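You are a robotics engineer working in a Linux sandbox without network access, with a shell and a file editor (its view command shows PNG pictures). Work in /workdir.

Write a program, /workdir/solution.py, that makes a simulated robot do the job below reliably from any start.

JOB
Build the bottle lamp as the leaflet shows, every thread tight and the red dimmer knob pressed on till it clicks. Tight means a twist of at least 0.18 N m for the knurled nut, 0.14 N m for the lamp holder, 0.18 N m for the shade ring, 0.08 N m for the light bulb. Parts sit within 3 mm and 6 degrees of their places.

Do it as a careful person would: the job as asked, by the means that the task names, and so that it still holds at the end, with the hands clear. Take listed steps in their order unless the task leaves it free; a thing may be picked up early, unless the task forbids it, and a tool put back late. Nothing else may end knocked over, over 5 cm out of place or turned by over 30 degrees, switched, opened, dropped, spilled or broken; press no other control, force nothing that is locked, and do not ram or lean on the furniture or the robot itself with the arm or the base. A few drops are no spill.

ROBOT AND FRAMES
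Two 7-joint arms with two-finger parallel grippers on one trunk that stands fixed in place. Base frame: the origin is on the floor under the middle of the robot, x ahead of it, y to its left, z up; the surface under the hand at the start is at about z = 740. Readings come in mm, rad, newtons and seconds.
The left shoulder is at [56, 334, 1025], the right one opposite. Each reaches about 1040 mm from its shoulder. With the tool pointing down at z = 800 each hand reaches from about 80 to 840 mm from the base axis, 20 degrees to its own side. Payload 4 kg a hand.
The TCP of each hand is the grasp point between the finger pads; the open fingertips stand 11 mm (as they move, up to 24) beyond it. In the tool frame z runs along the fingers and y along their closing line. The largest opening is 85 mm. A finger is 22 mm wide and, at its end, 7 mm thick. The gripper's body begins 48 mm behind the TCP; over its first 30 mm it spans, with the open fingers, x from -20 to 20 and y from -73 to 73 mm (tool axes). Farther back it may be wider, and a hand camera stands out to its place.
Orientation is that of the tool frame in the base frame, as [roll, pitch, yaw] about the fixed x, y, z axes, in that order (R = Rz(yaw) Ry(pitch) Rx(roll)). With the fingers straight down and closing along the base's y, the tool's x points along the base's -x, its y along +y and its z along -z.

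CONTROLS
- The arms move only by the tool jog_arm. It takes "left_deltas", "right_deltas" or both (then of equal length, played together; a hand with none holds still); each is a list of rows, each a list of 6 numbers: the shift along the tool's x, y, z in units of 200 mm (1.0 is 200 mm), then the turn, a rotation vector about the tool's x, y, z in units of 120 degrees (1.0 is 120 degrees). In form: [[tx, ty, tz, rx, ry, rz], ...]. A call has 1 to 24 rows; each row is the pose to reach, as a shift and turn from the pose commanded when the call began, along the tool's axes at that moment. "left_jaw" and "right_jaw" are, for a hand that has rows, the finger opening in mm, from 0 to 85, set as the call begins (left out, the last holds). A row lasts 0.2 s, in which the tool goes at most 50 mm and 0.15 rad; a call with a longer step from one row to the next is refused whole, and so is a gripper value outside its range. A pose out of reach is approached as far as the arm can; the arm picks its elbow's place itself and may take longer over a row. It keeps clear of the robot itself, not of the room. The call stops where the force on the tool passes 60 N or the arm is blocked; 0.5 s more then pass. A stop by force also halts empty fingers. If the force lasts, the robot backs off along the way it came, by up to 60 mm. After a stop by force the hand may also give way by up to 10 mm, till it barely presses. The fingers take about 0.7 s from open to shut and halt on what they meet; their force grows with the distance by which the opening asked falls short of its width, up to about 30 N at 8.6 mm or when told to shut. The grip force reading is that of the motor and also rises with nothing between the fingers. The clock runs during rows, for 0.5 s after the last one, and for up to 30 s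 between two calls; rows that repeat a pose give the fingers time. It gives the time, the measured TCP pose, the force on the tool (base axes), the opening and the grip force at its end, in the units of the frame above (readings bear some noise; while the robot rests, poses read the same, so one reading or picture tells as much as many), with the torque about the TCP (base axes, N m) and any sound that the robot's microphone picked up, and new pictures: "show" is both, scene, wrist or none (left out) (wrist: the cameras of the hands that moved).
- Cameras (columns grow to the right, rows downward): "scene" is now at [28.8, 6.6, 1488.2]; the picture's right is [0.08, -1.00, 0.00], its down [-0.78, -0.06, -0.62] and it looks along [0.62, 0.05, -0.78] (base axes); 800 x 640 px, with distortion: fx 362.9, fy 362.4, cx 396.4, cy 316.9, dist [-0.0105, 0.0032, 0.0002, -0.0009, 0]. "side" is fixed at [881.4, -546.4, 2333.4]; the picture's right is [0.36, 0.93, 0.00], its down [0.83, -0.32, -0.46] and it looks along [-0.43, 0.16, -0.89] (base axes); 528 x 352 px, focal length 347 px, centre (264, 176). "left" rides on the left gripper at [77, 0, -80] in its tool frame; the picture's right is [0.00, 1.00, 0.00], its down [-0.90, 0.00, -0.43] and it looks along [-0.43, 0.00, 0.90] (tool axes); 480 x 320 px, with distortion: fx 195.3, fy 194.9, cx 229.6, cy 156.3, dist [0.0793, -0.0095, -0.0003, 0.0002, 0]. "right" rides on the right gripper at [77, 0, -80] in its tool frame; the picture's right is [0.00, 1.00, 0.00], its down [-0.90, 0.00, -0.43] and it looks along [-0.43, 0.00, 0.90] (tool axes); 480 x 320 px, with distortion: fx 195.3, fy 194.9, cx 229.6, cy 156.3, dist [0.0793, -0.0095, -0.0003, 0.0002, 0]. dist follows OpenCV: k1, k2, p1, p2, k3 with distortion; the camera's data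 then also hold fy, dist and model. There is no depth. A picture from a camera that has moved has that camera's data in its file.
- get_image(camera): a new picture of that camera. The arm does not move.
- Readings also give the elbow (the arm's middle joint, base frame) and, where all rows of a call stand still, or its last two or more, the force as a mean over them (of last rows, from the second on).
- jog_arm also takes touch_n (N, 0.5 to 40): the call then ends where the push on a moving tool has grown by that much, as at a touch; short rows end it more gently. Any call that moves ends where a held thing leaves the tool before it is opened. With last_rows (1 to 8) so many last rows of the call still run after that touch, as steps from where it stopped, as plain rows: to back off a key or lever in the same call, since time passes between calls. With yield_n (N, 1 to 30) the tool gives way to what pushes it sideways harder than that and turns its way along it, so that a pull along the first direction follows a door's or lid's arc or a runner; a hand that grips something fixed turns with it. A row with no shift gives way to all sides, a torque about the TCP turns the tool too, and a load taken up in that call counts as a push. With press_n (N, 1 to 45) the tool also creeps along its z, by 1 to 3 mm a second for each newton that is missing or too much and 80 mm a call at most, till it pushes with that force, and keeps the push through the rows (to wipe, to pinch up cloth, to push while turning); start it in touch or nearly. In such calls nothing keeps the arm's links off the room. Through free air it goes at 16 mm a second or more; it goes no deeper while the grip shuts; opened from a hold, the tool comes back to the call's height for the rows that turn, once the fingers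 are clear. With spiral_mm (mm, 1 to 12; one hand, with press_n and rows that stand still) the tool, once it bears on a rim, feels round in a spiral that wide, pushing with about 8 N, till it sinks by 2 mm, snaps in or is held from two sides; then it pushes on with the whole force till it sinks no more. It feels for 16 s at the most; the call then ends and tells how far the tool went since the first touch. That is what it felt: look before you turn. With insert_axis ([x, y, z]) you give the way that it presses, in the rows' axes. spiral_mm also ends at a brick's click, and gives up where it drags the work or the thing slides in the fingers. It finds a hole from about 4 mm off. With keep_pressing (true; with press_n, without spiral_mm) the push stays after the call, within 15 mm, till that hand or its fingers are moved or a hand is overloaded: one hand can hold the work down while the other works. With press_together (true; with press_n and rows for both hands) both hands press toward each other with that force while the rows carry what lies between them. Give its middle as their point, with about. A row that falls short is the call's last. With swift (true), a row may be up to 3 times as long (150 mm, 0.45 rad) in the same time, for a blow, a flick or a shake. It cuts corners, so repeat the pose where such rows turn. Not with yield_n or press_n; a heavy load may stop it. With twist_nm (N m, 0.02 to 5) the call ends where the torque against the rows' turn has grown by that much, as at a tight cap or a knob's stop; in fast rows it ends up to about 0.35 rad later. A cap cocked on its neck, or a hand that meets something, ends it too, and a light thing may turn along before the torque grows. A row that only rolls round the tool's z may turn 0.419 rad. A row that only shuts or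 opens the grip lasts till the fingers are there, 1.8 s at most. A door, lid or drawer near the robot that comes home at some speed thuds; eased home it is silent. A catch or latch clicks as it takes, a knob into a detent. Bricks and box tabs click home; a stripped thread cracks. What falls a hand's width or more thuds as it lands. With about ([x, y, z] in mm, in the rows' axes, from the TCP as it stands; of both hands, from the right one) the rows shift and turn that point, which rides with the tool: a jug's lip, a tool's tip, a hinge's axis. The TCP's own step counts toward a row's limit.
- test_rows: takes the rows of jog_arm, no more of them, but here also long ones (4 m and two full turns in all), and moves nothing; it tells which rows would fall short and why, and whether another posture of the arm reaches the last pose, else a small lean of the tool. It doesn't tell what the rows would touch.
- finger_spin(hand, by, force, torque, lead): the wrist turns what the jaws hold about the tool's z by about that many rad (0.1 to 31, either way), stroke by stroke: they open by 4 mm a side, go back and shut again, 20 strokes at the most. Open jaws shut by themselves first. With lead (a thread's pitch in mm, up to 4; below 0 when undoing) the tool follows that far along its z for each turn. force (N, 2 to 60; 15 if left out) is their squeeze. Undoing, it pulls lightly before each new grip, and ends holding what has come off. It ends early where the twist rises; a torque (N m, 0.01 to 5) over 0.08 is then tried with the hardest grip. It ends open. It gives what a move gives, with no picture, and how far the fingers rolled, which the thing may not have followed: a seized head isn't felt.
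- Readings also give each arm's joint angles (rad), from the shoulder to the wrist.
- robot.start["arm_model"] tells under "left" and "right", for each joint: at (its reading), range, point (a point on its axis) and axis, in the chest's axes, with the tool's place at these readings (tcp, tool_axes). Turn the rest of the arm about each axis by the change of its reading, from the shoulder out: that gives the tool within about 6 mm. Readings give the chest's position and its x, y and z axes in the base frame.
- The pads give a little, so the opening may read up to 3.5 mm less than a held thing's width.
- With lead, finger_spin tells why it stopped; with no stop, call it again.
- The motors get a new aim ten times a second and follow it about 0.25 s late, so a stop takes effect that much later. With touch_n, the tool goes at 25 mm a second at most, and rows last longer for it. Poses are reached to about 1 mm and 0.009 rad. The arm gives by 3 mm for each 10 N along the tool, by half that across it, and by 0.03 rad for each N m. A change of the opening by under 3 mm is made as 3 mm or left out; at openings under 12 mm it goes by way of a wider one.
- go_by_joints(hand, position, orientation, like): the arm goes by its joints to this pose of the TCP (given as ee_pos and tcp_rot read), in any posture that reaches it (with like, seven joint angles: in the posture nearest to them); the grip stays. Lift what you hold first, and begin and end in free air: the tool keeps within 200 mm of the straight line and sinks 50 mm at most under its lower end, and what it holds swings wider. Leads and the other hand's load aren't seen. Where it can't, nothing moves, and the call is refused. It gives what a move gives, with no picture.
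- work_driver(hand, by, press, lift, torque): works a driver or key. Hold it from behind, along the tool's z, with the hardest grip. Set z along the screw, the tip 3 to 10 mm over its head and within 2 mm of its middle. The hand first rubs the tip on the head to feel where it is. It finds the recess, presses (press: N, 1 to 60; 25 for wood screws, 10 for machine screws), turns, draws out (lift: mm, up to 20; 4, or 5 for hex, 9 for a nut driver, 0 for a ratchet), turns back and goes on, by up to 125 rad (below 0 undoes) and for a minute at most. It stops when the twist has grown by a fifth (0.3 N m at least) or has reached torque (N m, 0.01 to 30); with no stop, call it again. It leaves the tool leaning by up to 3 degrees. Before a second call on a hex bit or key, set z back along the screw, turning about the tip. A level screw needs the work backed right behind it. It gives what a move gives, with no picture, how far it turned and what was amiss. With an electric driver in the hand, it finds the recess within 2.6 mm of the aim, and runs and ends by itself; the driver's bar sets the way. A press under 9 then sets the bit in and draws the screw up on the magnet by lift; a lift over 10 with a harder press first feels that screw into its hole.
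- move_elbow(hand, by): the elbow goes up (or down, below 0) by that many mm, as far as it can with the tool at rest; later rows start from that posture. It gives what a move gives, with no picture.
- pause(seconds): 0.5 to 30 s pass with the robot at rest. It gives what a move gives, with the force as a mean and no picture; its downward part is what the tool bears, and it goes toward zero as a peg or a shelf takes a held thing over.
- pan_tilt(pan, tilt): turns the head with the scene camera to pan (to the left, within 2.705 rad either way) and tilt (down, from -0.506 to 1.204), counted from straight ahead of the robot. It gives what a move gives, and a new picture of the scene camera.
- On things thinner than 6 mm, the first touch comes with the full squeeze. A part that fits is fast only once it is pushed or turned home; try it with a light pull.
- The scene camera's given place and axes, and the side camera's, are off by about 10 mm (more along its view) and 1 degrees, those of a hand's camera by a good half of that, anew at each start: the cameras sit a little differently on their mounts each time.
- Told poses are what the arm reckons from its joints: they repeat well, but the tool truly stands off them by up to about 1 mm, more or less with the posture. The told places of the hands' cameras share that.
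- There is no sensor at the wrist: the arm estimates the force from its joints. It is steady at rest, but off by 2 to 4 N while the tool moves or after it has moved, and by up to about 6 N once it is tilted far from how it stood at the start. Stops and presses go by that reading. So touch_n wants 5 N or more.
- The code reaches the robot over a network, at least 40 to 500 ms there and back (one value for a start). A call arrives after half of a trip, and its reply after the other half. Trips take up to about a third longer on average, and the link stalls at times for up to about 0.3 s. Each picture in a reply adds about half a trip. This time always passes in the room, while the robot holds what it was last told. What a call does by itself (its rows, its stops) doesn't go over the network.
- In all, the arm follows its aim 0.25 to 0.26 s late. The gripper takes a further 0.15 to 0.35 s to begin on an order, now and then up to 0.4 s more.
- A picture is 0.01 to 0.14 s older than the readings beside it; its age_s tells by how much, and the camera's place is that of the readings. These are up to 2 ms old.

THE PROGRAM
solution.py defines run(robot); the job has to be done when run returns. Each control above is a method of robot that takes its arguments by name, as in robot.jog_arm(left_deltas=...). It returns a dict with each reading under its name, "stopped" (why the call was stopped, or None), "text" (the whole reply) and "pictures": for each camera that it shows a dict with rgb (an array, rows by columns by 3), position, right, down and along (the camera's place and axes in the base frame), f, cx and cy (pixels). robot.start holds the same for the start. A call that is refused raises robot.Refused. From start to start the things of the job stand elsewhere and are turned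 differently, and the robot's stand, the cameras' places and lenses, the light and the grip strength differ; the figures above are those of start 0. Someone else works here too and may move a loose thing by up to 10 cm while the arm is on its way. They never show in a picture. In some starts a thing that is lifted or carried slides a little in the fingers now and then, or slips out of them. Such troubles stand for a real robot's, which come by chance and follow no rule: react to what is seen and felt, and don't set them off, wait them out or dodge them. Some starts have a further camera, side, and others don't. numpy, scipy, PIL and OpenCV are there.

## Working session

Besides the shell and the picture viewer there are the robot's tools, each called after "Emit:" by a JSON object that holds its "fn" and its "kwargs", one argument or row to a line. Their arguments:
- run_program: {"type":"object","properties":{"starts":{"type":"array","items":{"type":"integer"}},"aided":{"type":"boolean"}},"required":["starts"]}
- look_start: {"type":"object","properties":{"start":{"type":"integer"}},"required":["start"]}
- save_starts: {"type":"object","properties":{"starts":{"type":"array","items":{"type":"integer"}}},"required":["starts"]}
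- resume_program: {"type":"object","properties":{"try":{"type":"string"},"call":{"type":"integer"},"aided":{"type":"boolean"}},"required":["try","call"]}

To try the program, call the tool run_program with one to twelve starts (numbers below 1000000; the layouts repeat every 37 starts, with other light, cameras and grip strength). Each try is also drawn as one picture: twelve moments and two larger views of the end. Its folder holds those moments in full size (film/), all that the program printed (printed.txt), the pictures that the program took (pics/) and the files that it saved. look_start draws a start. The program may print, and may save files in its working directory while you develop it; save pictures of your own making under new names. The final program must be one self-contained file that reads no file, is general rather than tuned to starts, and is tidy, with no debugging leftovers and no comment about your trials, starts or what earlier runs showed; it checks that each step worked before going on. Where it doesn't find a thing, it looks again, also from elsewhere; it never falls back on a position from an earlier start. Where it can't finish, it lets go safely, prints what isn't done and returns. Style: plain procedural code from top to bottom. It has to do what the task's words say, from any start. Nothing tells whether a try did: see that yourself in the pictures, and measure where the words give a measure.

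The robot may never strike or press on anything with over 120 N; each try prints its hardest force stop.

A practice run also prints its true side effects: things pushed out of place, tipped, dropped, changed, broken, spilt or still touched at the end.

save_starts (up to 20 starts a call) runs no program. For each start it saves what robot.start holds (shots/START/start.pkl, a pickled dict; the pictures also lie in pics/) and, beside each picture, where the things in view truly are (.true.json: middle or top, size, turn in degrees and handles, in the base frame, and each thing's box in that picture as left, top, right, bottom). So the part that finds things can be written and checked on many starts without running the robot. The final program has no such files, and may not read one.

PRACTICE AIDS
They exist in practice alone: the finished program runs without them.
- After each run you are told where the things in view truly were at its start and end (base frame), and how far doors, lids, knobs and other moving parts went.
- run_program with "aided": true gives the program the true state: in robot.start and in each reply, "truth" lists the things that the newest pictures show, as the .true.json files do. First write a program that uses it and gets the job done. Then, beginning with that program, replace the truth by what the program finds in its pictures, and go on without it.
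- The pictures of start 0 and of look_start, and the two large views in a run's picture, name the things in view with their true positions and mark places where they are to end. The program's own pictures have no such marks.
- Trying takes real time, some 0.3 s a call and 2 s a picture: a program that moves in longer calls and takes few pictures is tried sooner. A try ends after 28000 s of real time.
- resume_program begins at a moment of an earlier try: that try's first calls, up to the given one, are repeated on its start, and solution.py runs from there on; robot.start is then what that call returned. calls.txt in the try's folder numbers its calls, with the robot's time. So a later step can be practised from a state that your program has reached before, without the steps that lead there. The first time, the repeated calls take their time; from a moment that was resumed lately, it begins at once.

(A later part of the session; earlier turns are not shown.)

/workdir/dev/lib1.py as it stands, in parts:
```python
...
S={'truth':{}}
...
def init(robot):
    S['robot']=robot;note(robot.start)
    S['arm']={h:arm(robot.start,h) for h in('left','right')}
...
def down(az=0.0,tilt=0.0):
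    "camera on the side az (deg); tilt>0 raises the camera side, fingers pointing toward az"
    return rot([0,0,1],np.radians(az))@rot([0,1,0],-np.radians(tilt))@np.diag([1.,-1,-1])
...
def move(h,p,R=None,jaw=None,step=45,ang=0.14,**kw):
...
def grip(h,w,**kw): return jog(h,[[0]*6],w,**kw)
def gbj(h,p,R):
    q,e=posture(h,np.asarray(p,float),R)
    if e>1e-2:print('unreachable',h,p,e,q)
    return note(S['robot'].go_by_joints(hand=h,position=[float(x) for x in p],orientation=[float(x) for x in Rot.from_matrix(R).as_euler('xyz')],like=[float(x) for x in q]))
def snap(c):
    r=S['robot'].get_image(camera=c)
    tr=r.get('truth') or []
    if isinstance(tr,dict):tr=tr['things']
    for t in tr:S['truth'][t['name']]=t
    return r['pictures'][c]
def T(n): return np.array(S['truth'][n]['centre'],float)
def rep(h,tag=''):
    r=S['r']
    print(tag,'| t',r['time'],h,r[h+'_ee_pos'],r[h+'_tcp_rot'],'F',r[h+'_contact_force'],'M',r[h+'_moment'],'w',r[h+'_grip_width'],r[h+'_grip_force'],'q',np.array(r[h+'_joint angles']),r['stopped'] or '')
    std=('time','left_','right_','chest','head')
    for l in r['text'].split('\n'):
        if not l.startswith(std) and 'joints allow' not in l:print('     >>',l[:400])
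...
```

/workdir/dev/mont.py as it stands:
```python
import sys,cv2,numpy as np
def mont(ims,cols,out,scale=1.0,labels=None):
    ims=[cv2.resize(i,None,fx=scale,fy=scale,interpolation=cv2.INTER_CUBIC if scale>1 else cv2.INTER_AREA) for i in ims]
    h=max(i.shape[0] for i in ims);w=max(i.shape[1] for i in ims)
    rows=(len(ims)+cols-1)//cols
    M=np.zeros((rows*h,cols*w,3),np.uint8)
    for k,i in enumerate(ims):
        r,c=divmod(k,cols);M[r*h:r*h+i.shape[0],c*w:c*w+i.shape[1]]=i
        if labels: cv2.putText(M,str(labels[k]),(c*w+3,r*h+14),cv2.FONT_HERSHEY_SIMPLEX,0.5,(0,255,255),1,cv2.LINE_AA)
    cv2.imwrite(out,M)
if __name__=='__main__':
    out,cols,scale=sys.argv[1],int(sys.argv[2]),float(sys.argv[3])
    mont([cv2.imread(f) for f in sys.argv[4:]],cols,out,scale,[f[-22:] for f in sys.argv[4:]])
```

Emit:
{"fn": "run_program", "kwargs": {
  "starts": [0],
  "aided": true
}}

```text
start 0: the program ran to its end; ended at 239 s after 147 calls; force stops 0; side effects: none; picture: runs/006_start0/film.png
truly, at the start (base frame, mm): lamp foot middle [562.0, 79.0, 863.0], turned 94.0 degrees; brass foot cup middle [603.0, 310.0, 755.0], turned 179.0 degrees; drilled bottle middle [500.0, 221.0, 809.0], turned 153.0 degrees; twine collar middle [599.0, 402.0, 756.0], turned 159.0 degrees; brass neck cap middle [717.0, 232.0, 755.0], turned 148.0 degrees; yellow wooden bead middle [479.0, 404.0, 760.0], turned 124.0 degrees; white spacer middle [529.0, 446.0, 754.0], turned -73.0 degrees; green wooden bead middle [644.0, 242.0, 758.0], turned -87.0 degrees; shade carrier middle [528.0, -322.0, 755.0], turned -102.0 degrees; lamp shade middle [716.0, -273.0, 807.0], turned 76.0 degrees; knurled nut middle [478.0, 337.0, 754.0], turned -162.0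 degrees; lamp holder middle [480.0, -54.0, 768.0], turned -66.0 degrees; shade ring middle [458.0, -183.0, 755.0], turned 73.0 degrees; light bulb middle [588.0, -66.0, 783.0], turned -90.0 degrees; dimmer knob middle [739.0, 95.0, 757.0], turned -136.0 degrees; lamp project board middle [619.0, 84.0, 752.0], turned -90.0 degrees
truly, at the end (base frame, mm): lamp foot middle [562.0, 79.0, 863.0], turned 94.0 degrees; brass foot cup middle [602.0, 310.0, 755.0], turned 170.0 degrees; drilled bottle middle [501.0, 221.0, 809.0], turned 154.0 degrees; twine collar middle [599.0, 401.0, 756.0], turned 159.0 degrees; brass neck cap middle [717.0, 232.0, 755.0], turned 124.0 degrees; yellow wooden bead middle [480.0, 404.0, 760.0], turned 118.0 degrees; white spacer middle [529.0, 446.0, 754.0], turned -72.0 degrees; green wooden bead middle [645.0, 242.0, 758.0], turned -88.0 degrees; shade carrier middle [528.0, -322.0, 755.0], turned -102.0 degrees; lamp shade middle [716.0, -273.0, 807.0], turned 76.0 degrees; knurled nut middle [479.0, 337.0, 754.0], turned -161.0 degrees; lamp holder middle [478.0, -55.0, 768.0], turned -95.0 degrees; shade ring middle [458.0, -183.0, 755.0], turned 73.0 degrees; light bulb middle [588.0, -66.0, 783.0], turned -90.0 degrees; dimmer knob middle [739.0, 95.0, 757.0], turned -136.0 degrees; lamp project board middle [619.0, 84.0, 752.0], turned -90.0 degrees
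.1 0.1 q [ 0.12  0.94 -0.05  1.27  0.06  0.93 -0.97] 
green wooden bead grip | t 169.3 left [643.4, 241.3, 776.7] [-3.138, 0.0, 0.787] F [1.0, 0.7, -0.8] M [-0.15, 0.13, 0.22] w 26.9 29.6 q [ 0.12  0.94 -0.05  1.27  0.06  0.93 -0.97] 
green wooden bead show | t 174.2 left [619.5, 199.8, 1160.9] [-3.138, 0.0, 0.789] F [-0.1, -0.5, 0.1] M [-0.03, 0.09, 0.14] w 26.9 30.2 q [ 0.22  0.79 -0.02  0.29  0.02  2.07 -1.02] 
 | t 175.7 right [621.4, 201.7, 1082.3] [3.086, -1.534, 0.838] F [0.4, -1.7, 3.8] M [-0.12, 0.28, 0.26] w 85.1 0.1 q [ 0.66  0.72 -0.12  1.78  0.04 -0.88  0.06] 
green wooden bead back | t 185.8 left [643.9, 241.6, 776.8] [3.133, 0.002, 0.78] F [0.7, -0.7, 0.0] M [0.01, 0.27, 0.14] w 41.6 0.1 q [ 0.13  0.93 -0.04  1.28  0.03  0.92 -0.94] 
knurled nut down | t 193.2 left [477.6, 336.9, 774.0] [3.141, 0.001, -0.003] F [1.3, 1.0, 1.7] M [-0.16, 0.25, 0.28] w 85.1 0.1 q [-0.11  0.68 -0.13  1.94  0.17  0.54 -0.13] 
knurled nut grip | t 194.8 left [477.4, 337.0, 774.1] [3.141, 0.001, -0.003] F [1.2, 1.1, 1.6] M [-0.11, 0.23, 0.28] w 26.9 30.2 q [-0.11  0.68 -0.13  1.94  0.17  0.53 -0.13] 
knurled nut show | t 199.0 left [620.5, 198.8, 1160.2] [3.141, -0.002, 0.784] F [-1.7, 1.8, 0.1] M [-0.39, -0.2, 0.04] w 26.9 30.0 q [ 0.22  0.79 -0.04  0.29  0.03  2.06 -1.02] 
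 | t 200.4 right [622.4, 202.4, 1082.0] [-3.081, -1.536, 0.728] F [1.2, 0.0, 5.1] M [-0.22, 0.55, 0.41] w 85.1 0.0 q [ 0.66  0.72 -0.12  1.78  0.05 -0.89  0.05] 
knurled nut back | t 210.9 left [478.3, 336.9, 774.3] [3.14, -0.004, 0.007] F [1.2, 0.3, 0.6] M [0.08, 0.31, 0.05] w 41.9 0.0 q [-0.1   0.67 -0.12  1.95  0.15  0.53 -0.12] 
drilled bottle down | t 217.5 left [499.5, 222.1, 868.9] [-3.14, 0.007, -0.003] F [0.9, -0.1, 1.1] M [0.04, 0.14, -0.02] w 85.1 0.0 q [ 0.09  0.56 -0.22  1.74  0.15  0.87 -0.37] 
drilled bottle grip | t 219.3 left [499.6, 221.9, 869.3] [-3.14, 0.005, -0.004] F [0.3, -0.1, 0.7] M [0.28, 0.09, -0.04] w 25.9 29.7 q [ 0.09  0.56 -0.22  1.74  0.15  0.87 -0.37] 
drilled bottle show | t 224.6 left [620.2, 200.1, 1160.1] [3.14, 0.002, 0.782] F [-0.8, -0.4, -3.0] M [0.16, -0.14, 0.03] w 25.9 29.8 q [ 0.22  0.78 -0.04  0.3   0.03  2.05 -1.02] 
 | t 226.1 right [622.0, 200.9, 1082.3] [-3.128, -1.531, 0.772] F [0.9, 0.2, 4.8] M [-0.12, 0.57, 0.16] w 85.1 0.2 q [ 0.66  0.71 -0.11  1.78  0.05 -0.88  0.04] 
drilled bottle back | t 236.4 left [500.5, 220.9, 870.6] [-3.14, -0.002, 0.0] F [0.2, -0.2, 1.0] M [0.11, 0.06, 0.1] w 41.3 0.0 q [ 0.12  0.55 -0.18  1.74  0.12  0.86 -0.35]
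```

```bash
cd /workdir; grep grip runs/006_start0/printed.txt | cut -c1-170; python3 - <<'E'
import cv2,glob,sys
sys.path.insert(0,'dev')
from mont import mont
fs=sorted(glob.glob('runs/006_start0/pics/*right.png'))[1:]
ims=[cv2.imread(f)[::-1,::-1][60:320,90:410] for f in fs]
mont(ims,6,'tmp/a.png',1.0,[f[-14:] for f in fs])
fs=sorted(glob.glob('runs/006_start0/pics/*left.png'))[1:]
mont([cv2.imread(f) for f in fs],4,'tmp/b.png',1.0,[f[-14:] for f in fs])
E
```

```text
brass foot cup grip | t 31.4 left [603.1, 310.1, 772.0] [-3.141, 0.002, -0.002] F [1.1, 1.0, 0.7] M [-0.15, 0.18, 0.19] w 59.5 29.3 q [ 0.03  0.86 -0.    1.48  0.    0.8 
twine collar grip | t 57.0 left [599.0, 402.4, 775.3] [-3.14, 0.0, -0.002] F [1.2, 0.2, 0.7] M [-0.09, 0.23, 0.21] w 36.8 29.7 q [-0.13  0.85  0.01  1.48 -0.01  0.81  0.1
brass neck cap grip | t 87.8 left [717.1, 232.0, 775.3] [3.14, 0.002, 1.265] F [-0.3, 0.1, 1.0] M [-0.03, -0.08, 0.11] w 32.3 30.1 q [ 0.22  1.11  0.21  0.89 -0.21  1.16 
yellow wooden bead grip | t 116.1 left [479.0, 403.9, 780.1] [-3.14, 0.0, -0.005] F [0.7, -0.5, -1.7] M [0.07, 0.06, 0.08] w 32.0 29.1 q [-0.24  0.67 -0.1   1.92  0.12  0
white spacer grip | t 141.4 left [528.6, 447.1, 773.8] [3.142, 0.002, 0.0] F [1.4, 1.7, 2.4] M [0.01, 0.41, 0.03] w 20.8 30.0 q [-0.31  0.76 -0.09  1.71  0.11  0.67  0.15
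green wooden bead grip | t 169.3 left [643.4, 241.3, 776.7] [-3.138, 0.0, 0.787] F [1.0, 0.7, -0.8] M [-0.15, 0.13, 0.22] w 26.9 29.6 q [ 0.12  0.94 -0.05  1.27  0.06  0.
knurled nut grip | t 194.8 left [477.4, 337.0, 774.1] [3.141, 0.001, -0.003] F [1.2, 1.1, 1.6] M [-0.11, 0.23, 0.28] w 26.9 30.2 q [-0.11  0.68 -0.13  1.94  0.17  0.53 -0
drilled bottle grip | t 219.3 left [499.6, 221.9, 869.3] [-3.14, 0.005, -0.004] F [0.3, -0.1, 0.7] M [0.28, 0.09, -0.04] w 25.9 29.7 q [ 0.09  0.56 -0.22  1.74  0.15  0.8
```

View /workdir/tmp/a.png

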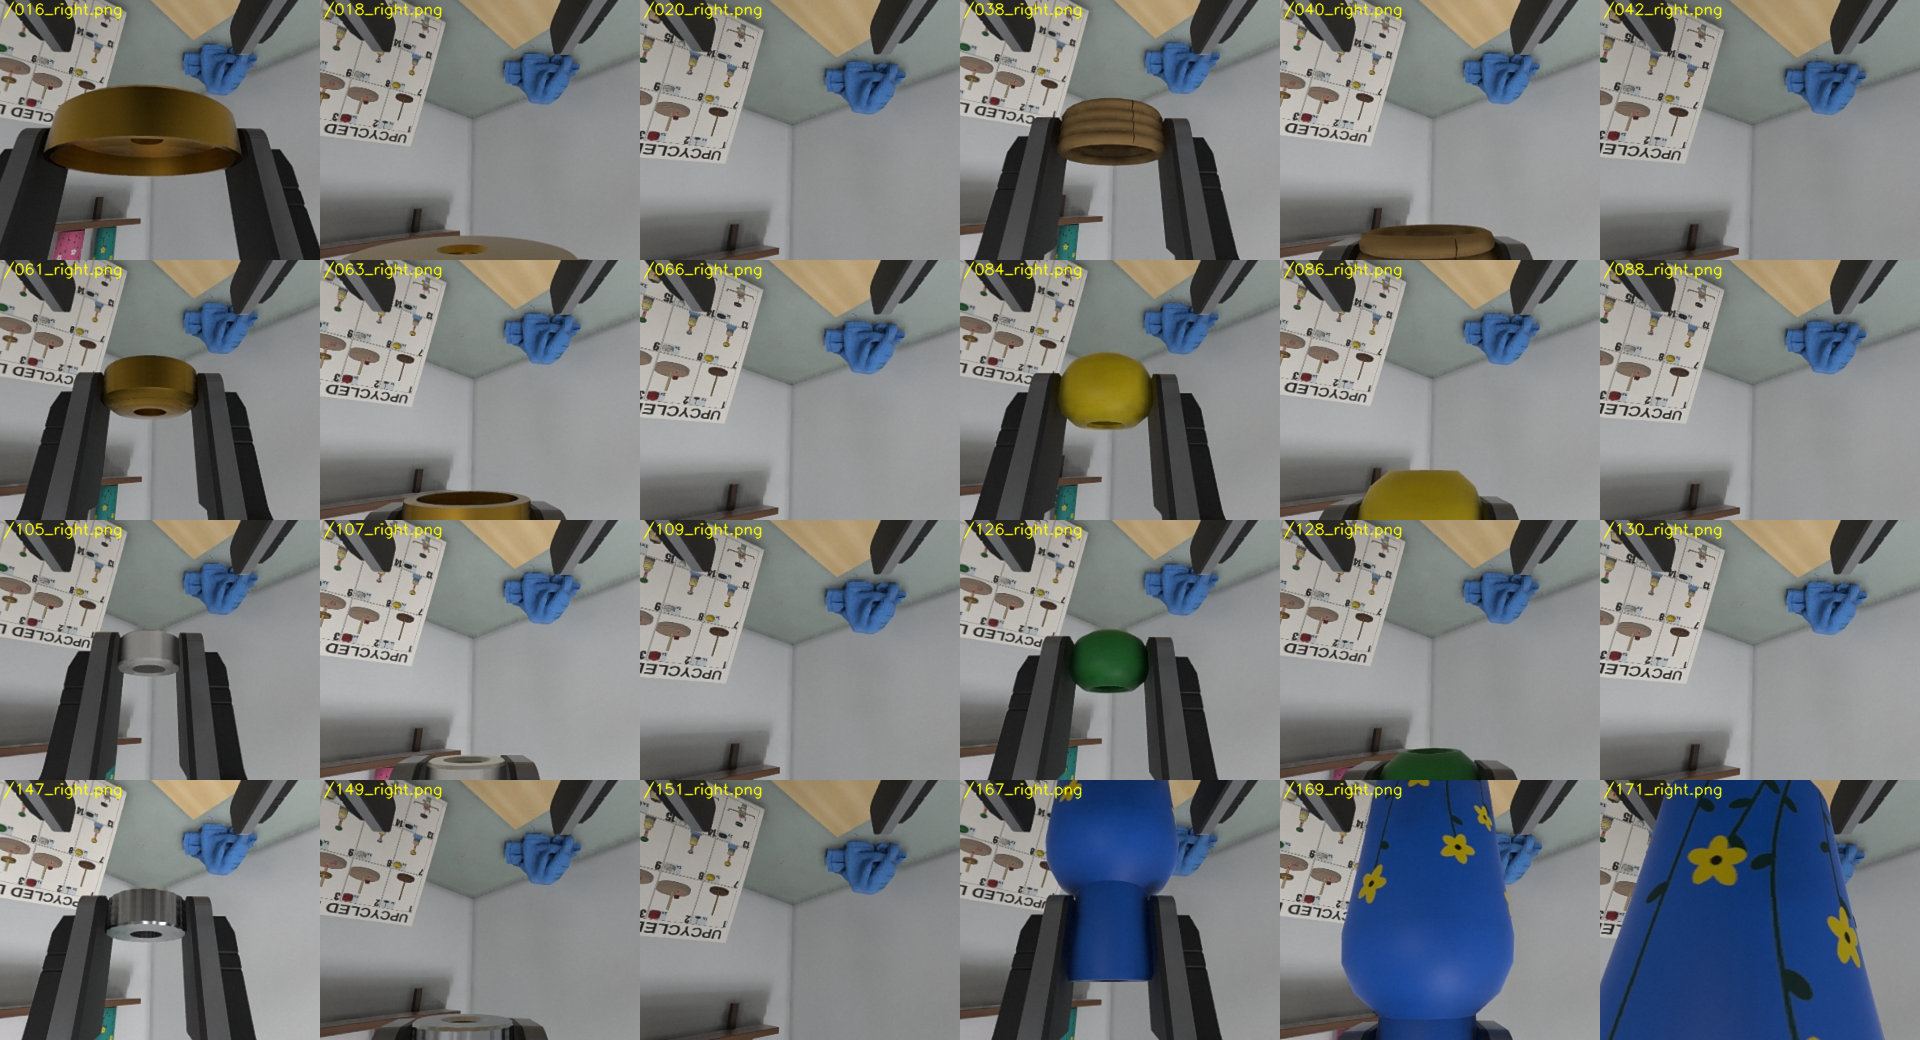

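View /workdir/tmp/b.png

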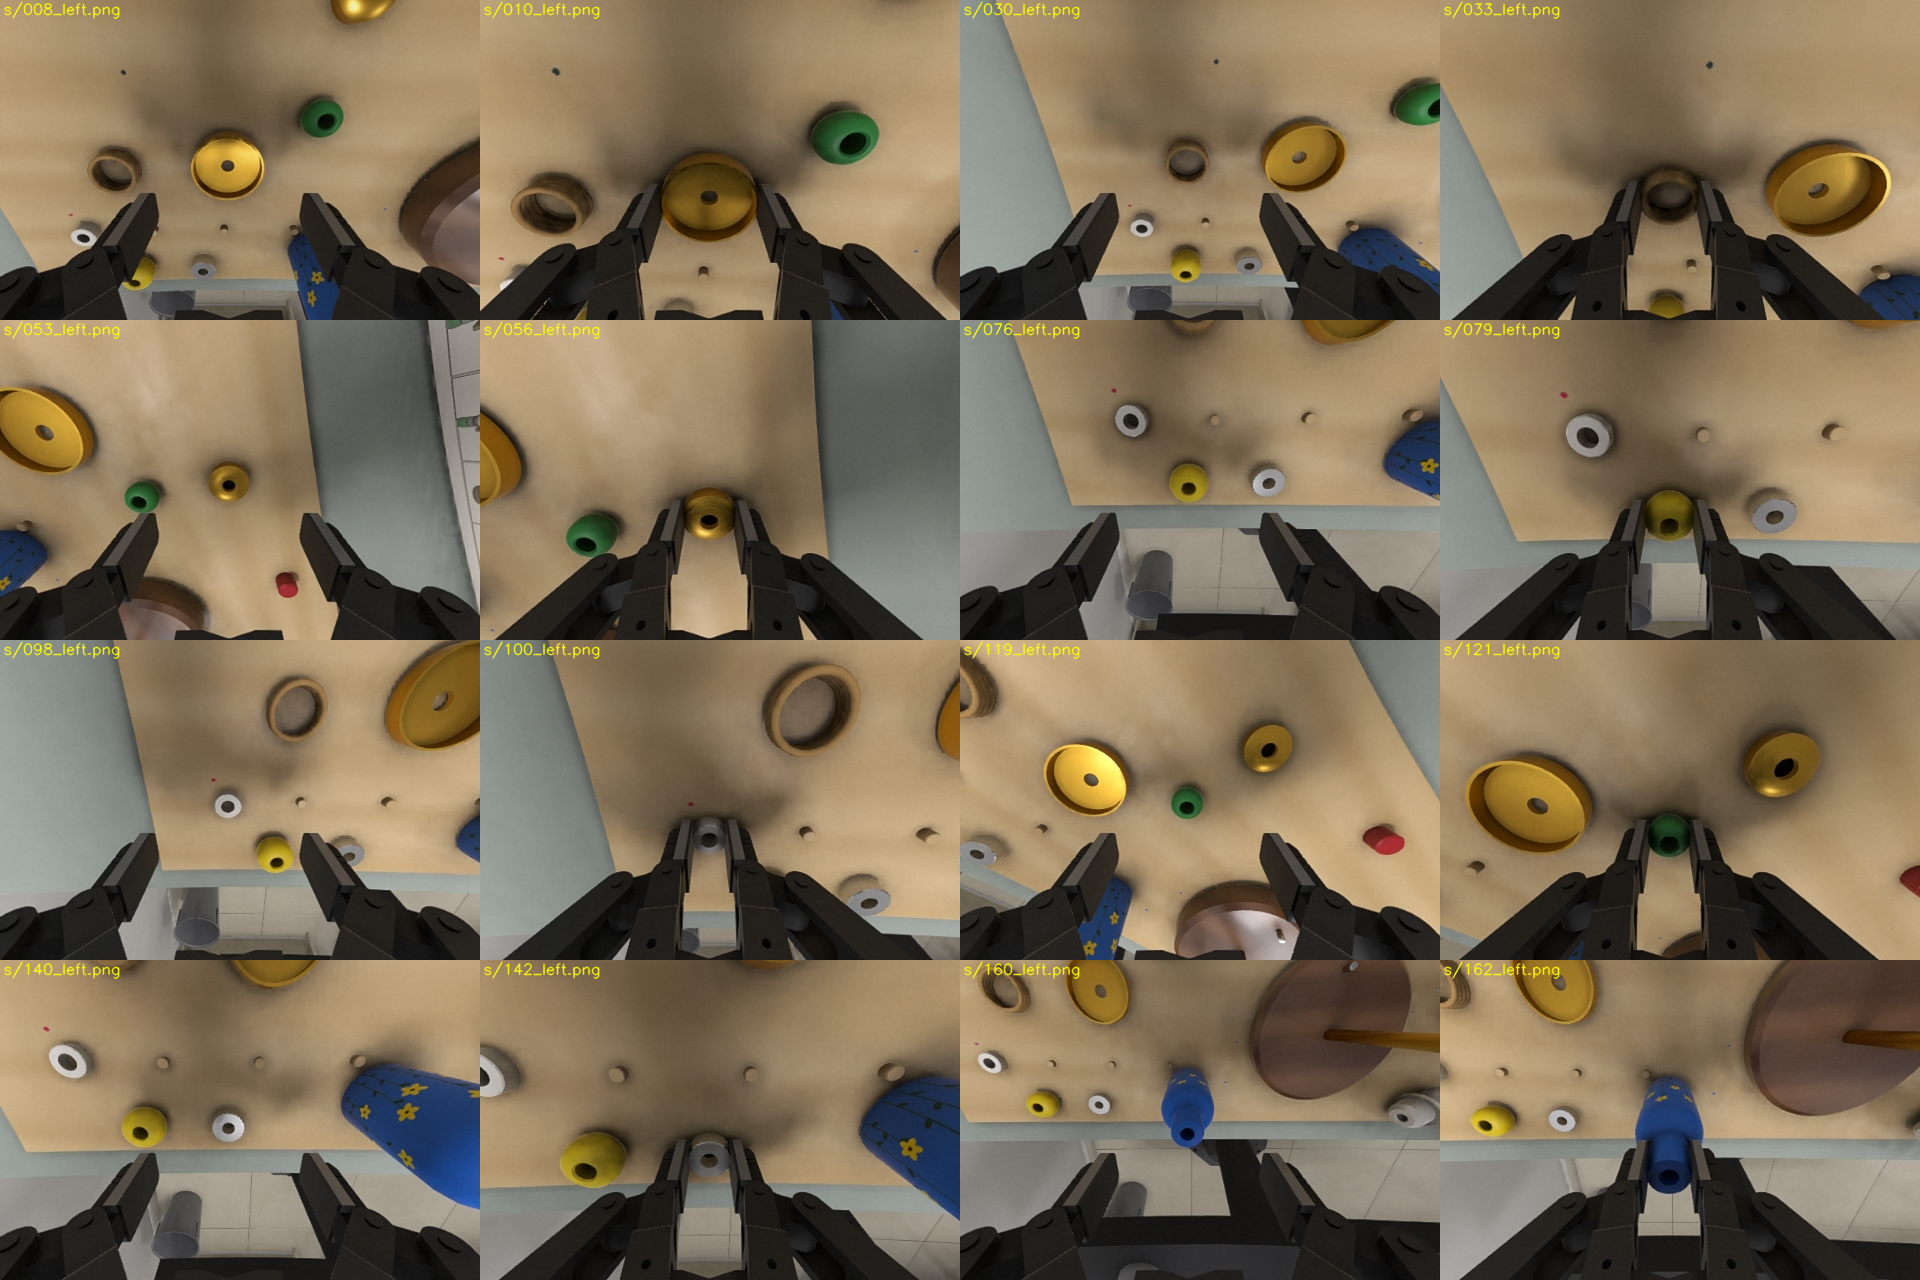

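```bash
cd /workdir; cat dev/lib1.py > solution.py; cat >> solution.py <<'E'
def run(robot):
    init(robot)
    P={n:T(n) for n in S['truth']}
    gbj('right',[400,-350,1150],down(0));rep('right')
    gbj('left',[400,350,1150],down(0));rep('left')
    show=np.array([620,-200,1130.])
    f=P['lamp foot']
    Ro=down(-45,88)
    o='left';h='right'
    # rod tip and shaft
    tip=np.array([f[0],f[1],978.])
    R1=down(0,0);move(o,[f[0],f[1],1100]);move(o,[f[0],f[1],1000],show='wrist')
    move(o,[f[0]-70,f[1],1000],show='wrist')
    move(o,[f[0]+40,f[1]+100,1000]);move(o,[f[0]+85,f[1]+10,830],down(-60),jaw=30,show='wrist');rep(o)
    move(o,[f[0]+85,f[1]+10,1100]);move(o,[500,300,1150],down(0),jaw=85)
    far=show-Ro@np.array([77,0,-5])
    gbj(o,far-Ro[:,2]*130,Ro);rep(o,'observer')
    for n,zg,az,dz in (('dimmer knob',774,0,-18),('shade ring',774,0,-18),('lamp holder',785,None,-15),('light bulb',812,0,-30),('shade carrier',774,None,-18),('lamp shade',875,None,-20)):
        c=P[n];t=S['truth'][n]
        if az is None:az=(t['yaw']+45+45)%90-45 if n!='lamp holder' else 0
        move(h,[c[0],c[1],1080],down(az),jaw=60 if n in('shade carrier','lamp shade') else 85)
        move(h,[c[0]-40,c[1],zg+45],show='wrist')
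        if n=='lamp holder':
            snap('scene');t=S['truth'][n];print(t);c=T(n);az=(t['yaw']+90+90)%180-90
        move(h,[c[0],c[1],zg+45],down(az),show='wrist')
        move(h,[c[0],c[1],zg],step=15,touch_n=8);rep(h,n+' down')
        grip(h,0,show='wrist');rep(h,n+' grip')
        move(h,[c[0],c[1],1100]);move(h,show,down(-45));rep(h,n+' show')
        back=Ro[:,2]*(60 if n in('shade carrier','lamp shade') else 0)
        if n=='lamp shade':back=Ro[:,2]*110
        move(o,far+[0,0,dz+15]-back,Ro);rep(o);snap(o)
        move(o,far+[0,0,dz]-back,Ro);snap(o)
        move(o,far+[0,0,dz-25]-back-Ro[:,2]*10,down(-45,110));snap(o)
        if n=='lamp holder':
            for a in(-135,45):move(h,show,down(a));snap(o)
        move(o,far-Ro[:,2]*130,Ro)
        if n=='dimmer knob':
            move(h,show-[0,0,100],down(45));snap(o)
        move(h,[c[0],c[1],1100],down(az));move(h,[c[0],c[1],zg+30]);move(h,[c[0],c[1],zg],step=10,touch_n=8)
        w=S['r'][h+'_grip_width'];grip(h,min(85,w+15));rep(h,n+' back')
        move(h,[c[0],c[1],1080])
E
```

```text
(no output)
```

Emit:
{"fn": "run_program", "kwargs": {
  "starts": [0],
  "aided": true
}}

```text
start 0: the program ran to its end; ended at 232 s after 133 calls; force stops 4, the hardest at 72 N; side effects: none; picture: runs/007_start0/film.png
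truly, at the start (base frame, mm): lamp foot middle [562.0, 79.0, 863.0], turned 94.0 degrees; brass foot cup middle [603.0, 310.0, 755.0], turned 179.0 degrees; drilled bottle middle [500.0, 221.0, 809.0], turned 153.0 degrees; twine collar middle [599.0, 402.0, 756.0], turned 159.0 degrees; brass neck cap middle [717.0, 232.0, 755.0], turned 148.0 degrees; yellow wooden bead middle [479.0, 404.0, 760.0], turned 124.0 degrees; white spacer middle [529.0, 446.0, 754.0], turned -73.0 degrees; green wooden bead middle [644.0, 242.0, 758.0], turned -87.0 degrees; shade carrier middle [528.0, -322.0, 755.0], turned -102.0 degrees; lamp shade middle [716.0, -273.0, 807.0], turned 76.0 degrees; knurled nut middle [478.0, 337.0, 754.0], turned -162.0 degrees; lamp holder middle [480.0, -54.0, 768.0], turned -66.0 degrees; shade ring middle [458.0, -183.0, 755.0], turned 73.0 degrees; light bulb middle [588.0, -66.0, 783.0], turned -90.0 degrees; dimmer knob middle [739.0, 95.0, 757.0], turned -136.0 degrees; lamp project board middle [619.0, 84.0, 752.0], turned -90.0 degrees
truly, at the end (base frame, mm): lamp foot middle [556.0, 78.0, 863.0], turned 93.0 degrees; brass foot cup middle [600.0, 308.0, 755.0], turned 178.0 degrees; drilled bottle middle [496.0, 221.0, 809.0], turned 152.0 degrees; twine collar middle [597.0, 401.0, 756.0], turned 159.0 degrees; brass neck cap middle [713.0, 229.0, 755.0], turned 148.0 degrees; yellow wooden bead middle [477.0, 404.0, 760.0], turned 123.0 degrees; white spacer middle [528.0, 445.0, 754.0], turned -74.0 degrees; green wooden bead middle [640.0, 240.0, 758.0], turned -88.0 degrees; shade carrier middle [521.0, -327.0, 755.0], turned -103.0 degrees; lamp shade middle [706.0, -272.0, 807.0], turned 40.0 degrees; knurled nut middle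 [475.0, 337.0, 754.0], turned -162.0 degrees; lamp holder middle [455.0, -64.0, 768.0], turned -135.0 degrees; shade ring middle [451.0, -183.0, 755.0], turned 73.0 degrees; light bulb middle [505.0, -35.0, 765.0], turned 164.0 degrees; dimmer knob middle [733.0, 92.0, 757.0], turned -137.0 degrees; lamp project board middle [613.0, 82.0, 752.0], turned -91.0 degrees
 by 22.0 mm and 0.035 rad)
     >> stops so far: 15, the hardest at 72 N
light bulb back | t 168.1 right [587.3, -66.5, 813.5] [3.039, 0.278, -0.141] F [0.0, 0.2, -0.6] M [0.01, 0.07, 0.12] w 56.0 0.1 q [ 0.33  1.15 -0.33  0.76  0.21  1.55 -0.67] 
     >> stops so far: 17, the hardest at 72 N
shade carrier down | t 177.9 right [528.3, -322.2, 774.3] [3.14, 0.002, 0.56] F [-0.8, 0.2, 0.2] M [0.24, -0.31, 0.13] w 60.8 0.1 q [-0.1   0.75 -0.18  1.77  0.2   0.65  0.37] 
     >> stops so far: 18, the hardest at 72 N
shade carrier grip | t 179.6 right [528.2, -322.7, 774.6] [3.142, 0.002, 0.562] F [0.6, 0.4, 0.0] M [0.07, -0.16, 0.11] w 40.3 29.5 q [-0.1   0.75 -0.18  1.77  0.2   0.65  0.37] 
     >> stops so far: 18, the hardest at 72 N
shade carrier show | t 185.3 right [620.7, -199.8, 1129.5] [3.142, 0.0, -0.784] F [0.1, -0.2, -0.8] M [0.24, -0.04, 0.17] w 40.3 29.3 q [ 0.23  0.72  0.03  0.54 -0.02  1.89 -1.  ] 
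     >> stops so far: 18, the hardest at 72 N
 | t 186.7 left [578.9, -158.8, 1051.5] [3.032, -1.538, -0.677] F [-0.1, 1.8, 1.9] M [0.19, 0.44, -0.1] w 83.8 0.0 q [ 0.45  0.75 -0.39  2.    0.03 -1.09  0.25] 
     >> stops so far: 18, the hardest at 72 N
shade carrier back | t 198.9 right [527.7, -322.4, 774.7] [3.138, 0.0, 0.555] F [-1.1, 0.4, 0.9] M [0.06, -0.36, -0.13] w 55.7 0.1 q [-0.09  0.74 -0.15  1.77  0.18  0.64  0.38] 
     >> stops so far: 18, the hardest at 72 N
lamp shade down | t 211.6 right [716.3, -272.3, 875.8] [3.142, -0.003, 0.52] F [0.1, 0.7, 0.5] M [0.03, 0.09, 0.02] w 60.2 0.1 q [-0.09  1.05 -0.55  0.79  0.48  1.39  0.22] 
     >> stops so far: 18, the hardest at 72 N
lamp shade grip | t 213.0 right [716.3, -272.5, 875.5] [3.142, -0.002, 0.52] F [-0.6, 0.9, 0.4] M [0.0, -0.02, 0.03] w 17.6 29.8 q [-0.09  1.05 -0.55  0.79  0.48  1.39  0.22] 
     >> stops so far: 18, the hardest at 72 N
lamp shade show | t 217.5 right [620.2, -200.7, 1130.1] [-3.138, 0.0, -0.784] F [0.1, 0.5, -1.0] M [0.1, -0.15, -0.03] w 17.6 30.1 q [ 0.13  0.73 -0.35  0.54  0.24  1.89 -1.1 ] 
     >> stops so far: 18, the hardest at 72 N
 | t 218.3 left [543.7, -123.3, 1051.5] [3.091, -1.536, -0.735] F [-0.9, 3.9, 3.4] M [0.29, 0.68, -0.08] w 83.8 0.0 q [ 0.33  0.73 -0.55  2.15  0.02 -1.2   0.35] 
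     >> stops so far: 18, the hardest at 72 N
lamp shade back | t 229.4 right [715.6, -272.9, 874.6] [-3.14, -0.005, -0.091] F [0.8, -0.5, -0.2] M [0.33, 0.07, 0.14] w 32.6 0.1 q [ 0.08  0.99 -0.02  0.82  0.02  1.33 -0.18] 
     >> stops so far: 18, the hardest at 72 N
```

```bash
cd /workdir; R=runs/007_start0; grep -v '^ |' $R/printed.txt | cut -c1-170; python3 - <<'E'
import cv2,glob,sys
sys.path.insert(0,'dev')
from mont import mont
fs=sorted(glob.glob('runs/007_start0/pics/*left.png'))[1:]
mont([cv2.imread(f)[:260,50:430] for f in fs],5,'tmp/a.png',1.0,[f[-14:] for f in fs])
fs=sorted(glob.glob('runs/007_start0/pics/*right.png'))[1:]
mont([cv2.imread(f)[:280,80:400] for f in fs],6,'tmp/b.png',1.0,[f[-14:] for f in fs])
E
```

```text
observer | t 39.4 left [529.9, -110.3, 1057.3] [3.117, -1.536, -0.758] F [0.3, 2.6, 3.4] M [0.5, 0.6, -0.32] w 85.1 0.0 q [ 0.63  0.62 -0.12  2.23  0.05 -1.23  0.06] 
dimmer knob down | t 52.5 right [668.3, 32.5, 927.6] [-3.135, -0.012, 0.0] F [0.1, 0.6, -0.7] M [-0.03, 0.13, 0.18] w 85.1 0.1 q [ 0.53  1.28 -0.66  0.02  0.66  1.83 -0.5
     >> stops so far: 1
     >> stopped in row 1 (left hand): the arm was blocked (arm near the other arm); the commanded pose is now the measured one
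dimmer knob grip | t 54.1 right [668.2, 32.4, 927.1] [-3.135, -0.012, 0.0] F [0.2, 0.7, -0.7] M [-0.05, 0.14, 0.2] w 0.0 24.6 q [ 0.53  1.28 -0.66  0.02  0.66  1.83 -0.55
     >> stops so far: 1
dimmer knob show | t 58.1 right [620.3, -198.5, 1129.1] [3.142, 0.002, -0.782] F [0.9, -0.1, 0.4] M [0.14, 0.15, 0.07] w 0.0 24.1 q [ 0.08  0.76 -0.58  0.53  0.41  1.91 -
     >> stops so far: 1
     >> stops so far: 1
dimmer knob back | t 78.1 right [691.8, -11.5, 935.2] [3.14, -0.019, 0.487] F [0.3, -0.7, -0.3] M [0.14, 0.04, -0.16] w 14.7 0.1 q [ 0.46  1.27 -0.63  0.02  0.63  1.83  0
     >> stops so far: 1
shade ring down | t 88.8 right [457.6, -180.7, 775.2] [-3.136, -0.005, -0.001] F [1.3, -0.2, 0.1] M [0.08, 0.26, 0.03] w 85.1 0.0 q [ 0.06  0.73 -0.44  1.92  0.52  0.6  -
     >> stops so far: 4
shade ring grip | t 91.1 right [457.7, -180.9, 775.6] [-3.136, -0.005, -0.001] F [1.2, 0.1, 0.4] M [0.03, 0.24, 0.01] w 38.7 29.9 q [ 0.06  0.73 -0.44  1.92  0.52  0.6  -
     >> stops so far: 4
shade ring show | t 94.4 right [502.7, -198.7, 1011.8] [3.038, -0.007, -0.251] F [9.1, -4.5, 2.9] M [0.55, 0.62, -0.41] w 38.7 30.1 q [ 0.04  0.48 -0.5   1.41  0.31  1.38
     >> stops so far: 6, the hardest at 70 N
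     >> stopped in row 4 (left hand): the force on the tool passed its limit at 70 N (the readings are from after the stop) (hand on the other arm); the commanded pose is
     >> stops so far: 7, the hardest at 70 N
     >> stopped in row 4 (left hand): the force on the tool passed its limit at 64 N (the readings are from after the stop) (hand on the other arm); the commanded pose is
shade ring back | t 112.6 right [459.0, -183.8, 774.6] [-3.115, -0.007, -0.005] F [0.1, -0.6, 1.1] M [0.21, -0.05, 0.01] w 54.1 0.1 q [ 0.06  0.72 -0.4   1.93  0.45  0.57
     >> stops so far: 9, the hardest at 70 N
{'name': 'lamp holder', 'centre': [478.0, -55.0, 768.0], 'size': [42.0, 42.0, 52.0], 'yaw': -95.0, 'tilt': 104, 'foot_top_z': [739.0, 798.0]}
lamp holder down | t 119.0 right [466.6, -126.7, 949.1] [3.136, 0.017, -0.061] F [4.0, -14.9, 15.3] M [2.63, -0.24, -0.28] w 84.8 0.2 q [ 0.1   0.51 -0.54  1.59  0.27  1.
     >> right hand out of reach, approached as far as the arm can: row 1 (row 1: the arm would meet the other arm; short by 15.0 mm and 0.0 rad)
     >> stops so far: 11, the hardest at 72 N
lamp holder grip | t 120.7 right [466.9, -126.9, 949.2] [3.138, 0.016, -0.058] F [5.3, -14.5, 14.9] M [2.7, 0.07, -0.26] w 0.0 22.4 q [ 0.1   0.51 -0.54  1.59  0.27  1.13
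     >> stops so far: 11, the hardest at 72 N
lamp holder show | t 123.8 right [619.1, -192.0, 1136.7] [3.119, -0.028, -0.777] F [1.4, -0.7, -0.7] M [0.31, 0.15, 0.0] w 0.0 22.4 q [ 0.19  0.75 -0.27  0.47  0.24  1.94
     >> stops so far: 12, the hardest at 72 N
     >> stops so far: 12, the hardest at 72 N
lamp holder back | t 145.0 right [484.4, -66.7, 986.0] [-3.103, 0.012, -0.106] F [3.3, -1.9, 0.7] M [-0.02, 0.37, -0.01] w 14.7 0.0 q [ 0.26  0.53 -0.44  1.4   0.19  1.24
     >> stops so far: 13, the hardest at 72 N
light bulb down | t 153.0 right [587.8, -69.0, 808.1] [-3.135, -0.011, -0.002] F [1.0, -2.3, -22.2] M [0.67, -1.16, -0.01] w 84.8 0.2 q [ 0.27  0.92 -0.36  1.27  0.34  1.
     >> stops so far: 13, the hardest at 72 N
     >> stopped in row 4 (right hand): the force on the tool changed by as much as was asked (hand on the other arm); the commanded pose now lies on the row's line, as fa
light bulb grip | t 154.9 right [586.0, -68.4, 809.5] [-3.126, -0.019, 0.003] F [-0.7, -3.8, -15.9] M [0.83, -1.17, -0.06] w 41.6 29.8 q [ 0.27  0.91 -0.37  1.29  0.34  0
     >> stops so far: 13, the hardest at 72 N
light bulb show | t 157.9 right [554.6, -126.1, 804.2] [2.923, 0.258, -0.347] F [-4.1, -7.3, 7.2] M [-0.22, 0.64, -0.07] w 41.9 35.3 q [ 0.26  1.05 -0.3   1.03  0.23  1.4
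     >> stops so far: 15, the hardest at 72 N
     >> stopped in row 5 (right hand): the arm was blocked (hand on the other arm); the commanded pose is now the measured one
     >> left hand out of reach, approached as far as the arm can: row 2 (row 2: the arm would meet the other arm; short by 22.0 mm and 0.035 rad)
     >> stops so far: 15, the hardest at 72 N
light bulb back | t 168.1 right [587.3, -66.5, 813.5] [3.039, 0.278, -0.141] F [0.0, 0.2, -0.6] M [0.01, 0.07, 0.12] w 56.0 0.1 q [ 0.33  1.15 -0.33  0.76  0.21  1.55 -0.
     >> stops so far: 17, the hardest at 72 N
shade carrier down | t 177.9 right [528.3, -322.2, 774.3] [3.14, 0.002, 0.56] F [-0.8, 0.2, 0.2] M [0.24, -0.31, 0.13] w 60.8 0.1 q [-0.1   0.75 -0.18  1.77  0.2   0.65  
     >> stops so far: 18, the hardest at 72 N
shade carrier grip | t 179.6 right [528.2, -322.7, 774.6] [3.142, 0.002, 0.562] F [0.6, 0.4, 0.0] M [0.07, -0.16, 0.11] w 40.3 29.5 q [-0.1   0.75 -0.18  1.77  0.2   0.65
     >> stops so far: 18, the hardest at 72 N
shade carrier show | t 185.3 right [620.7, -199.8, 1129.5] [3.142, 0.0, -0.784] F [0.1, -0.2, -0.8] M [0.24, -0.04, 0.17] w 40.3 29.3 q [ 0.23  0.72  0.03  0.54 -0.02  1.
     >> stops so far: 18, the hardest at 72 N
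     >> stops so far: 18, the hardest at 72 N
shade carrier back | t 198.9 right [527.7, -322.4, 774.7] [3.138, 0.0, 0.555] F [-1.1, 0.4, 0.9] M [0.06, -0.36, -0.13] w 55.7 0.1 q [-0.09  0.74 -0.15  1.77  0.18  0.64 
     >> stops so far: 18, the hardest at 72 N
lamp shade down | t 211.6 right [716.3, -272.3, 875.8] [3.142, -0.003, 0.52] F [0.1, 0.7, 0.5] M [0.03, 0.09, 0.02] w 60.2 0.1 q [-0.09  1.05 -0.55  0.79  0.48  1.39  0.2
     >> stops so far: 18, the hardest at 72 N
lamp shade grip | t 213.0 right [716.3, -272.5, 875.5] [3.142, -0.002, 0.52] F [-0.6, 0.9, 0.4] M [0.0, -0.02, 0.03] w 17.6 29.8 q [-0.09  1.05 -0.55  0.79  0.48  1.39  0
     >> stops so far: 18, the hardest at 72 N
lamp shade show | t 217.5 right [620.2, -200.7, 1130.1] [-3.138, 0.0, -0.784] F [0.1, 0.5, -1.0] M [0.1, -0.15, -0.03] w 17.6 30.1 q [ 0.13  0.73 -0.35  0.54  0.24  1.89 
     >> stops so far: 18, the hardest at 72 N
     >> stops so far: 18, the hardest at 72 N
lamp shade back | t 229.4 right [715.6, -272.9, 874.6] [-3.14, -0.005, -0.091] F [0.8, -0.5, -0.2] M [0.33, 0.07, 0.14] w 32.6 0.1 q [ 0.08  0.99 -0.02  0.82  0.02  1.33 
     >> stops so far: 18, the hardest at 72 N
```

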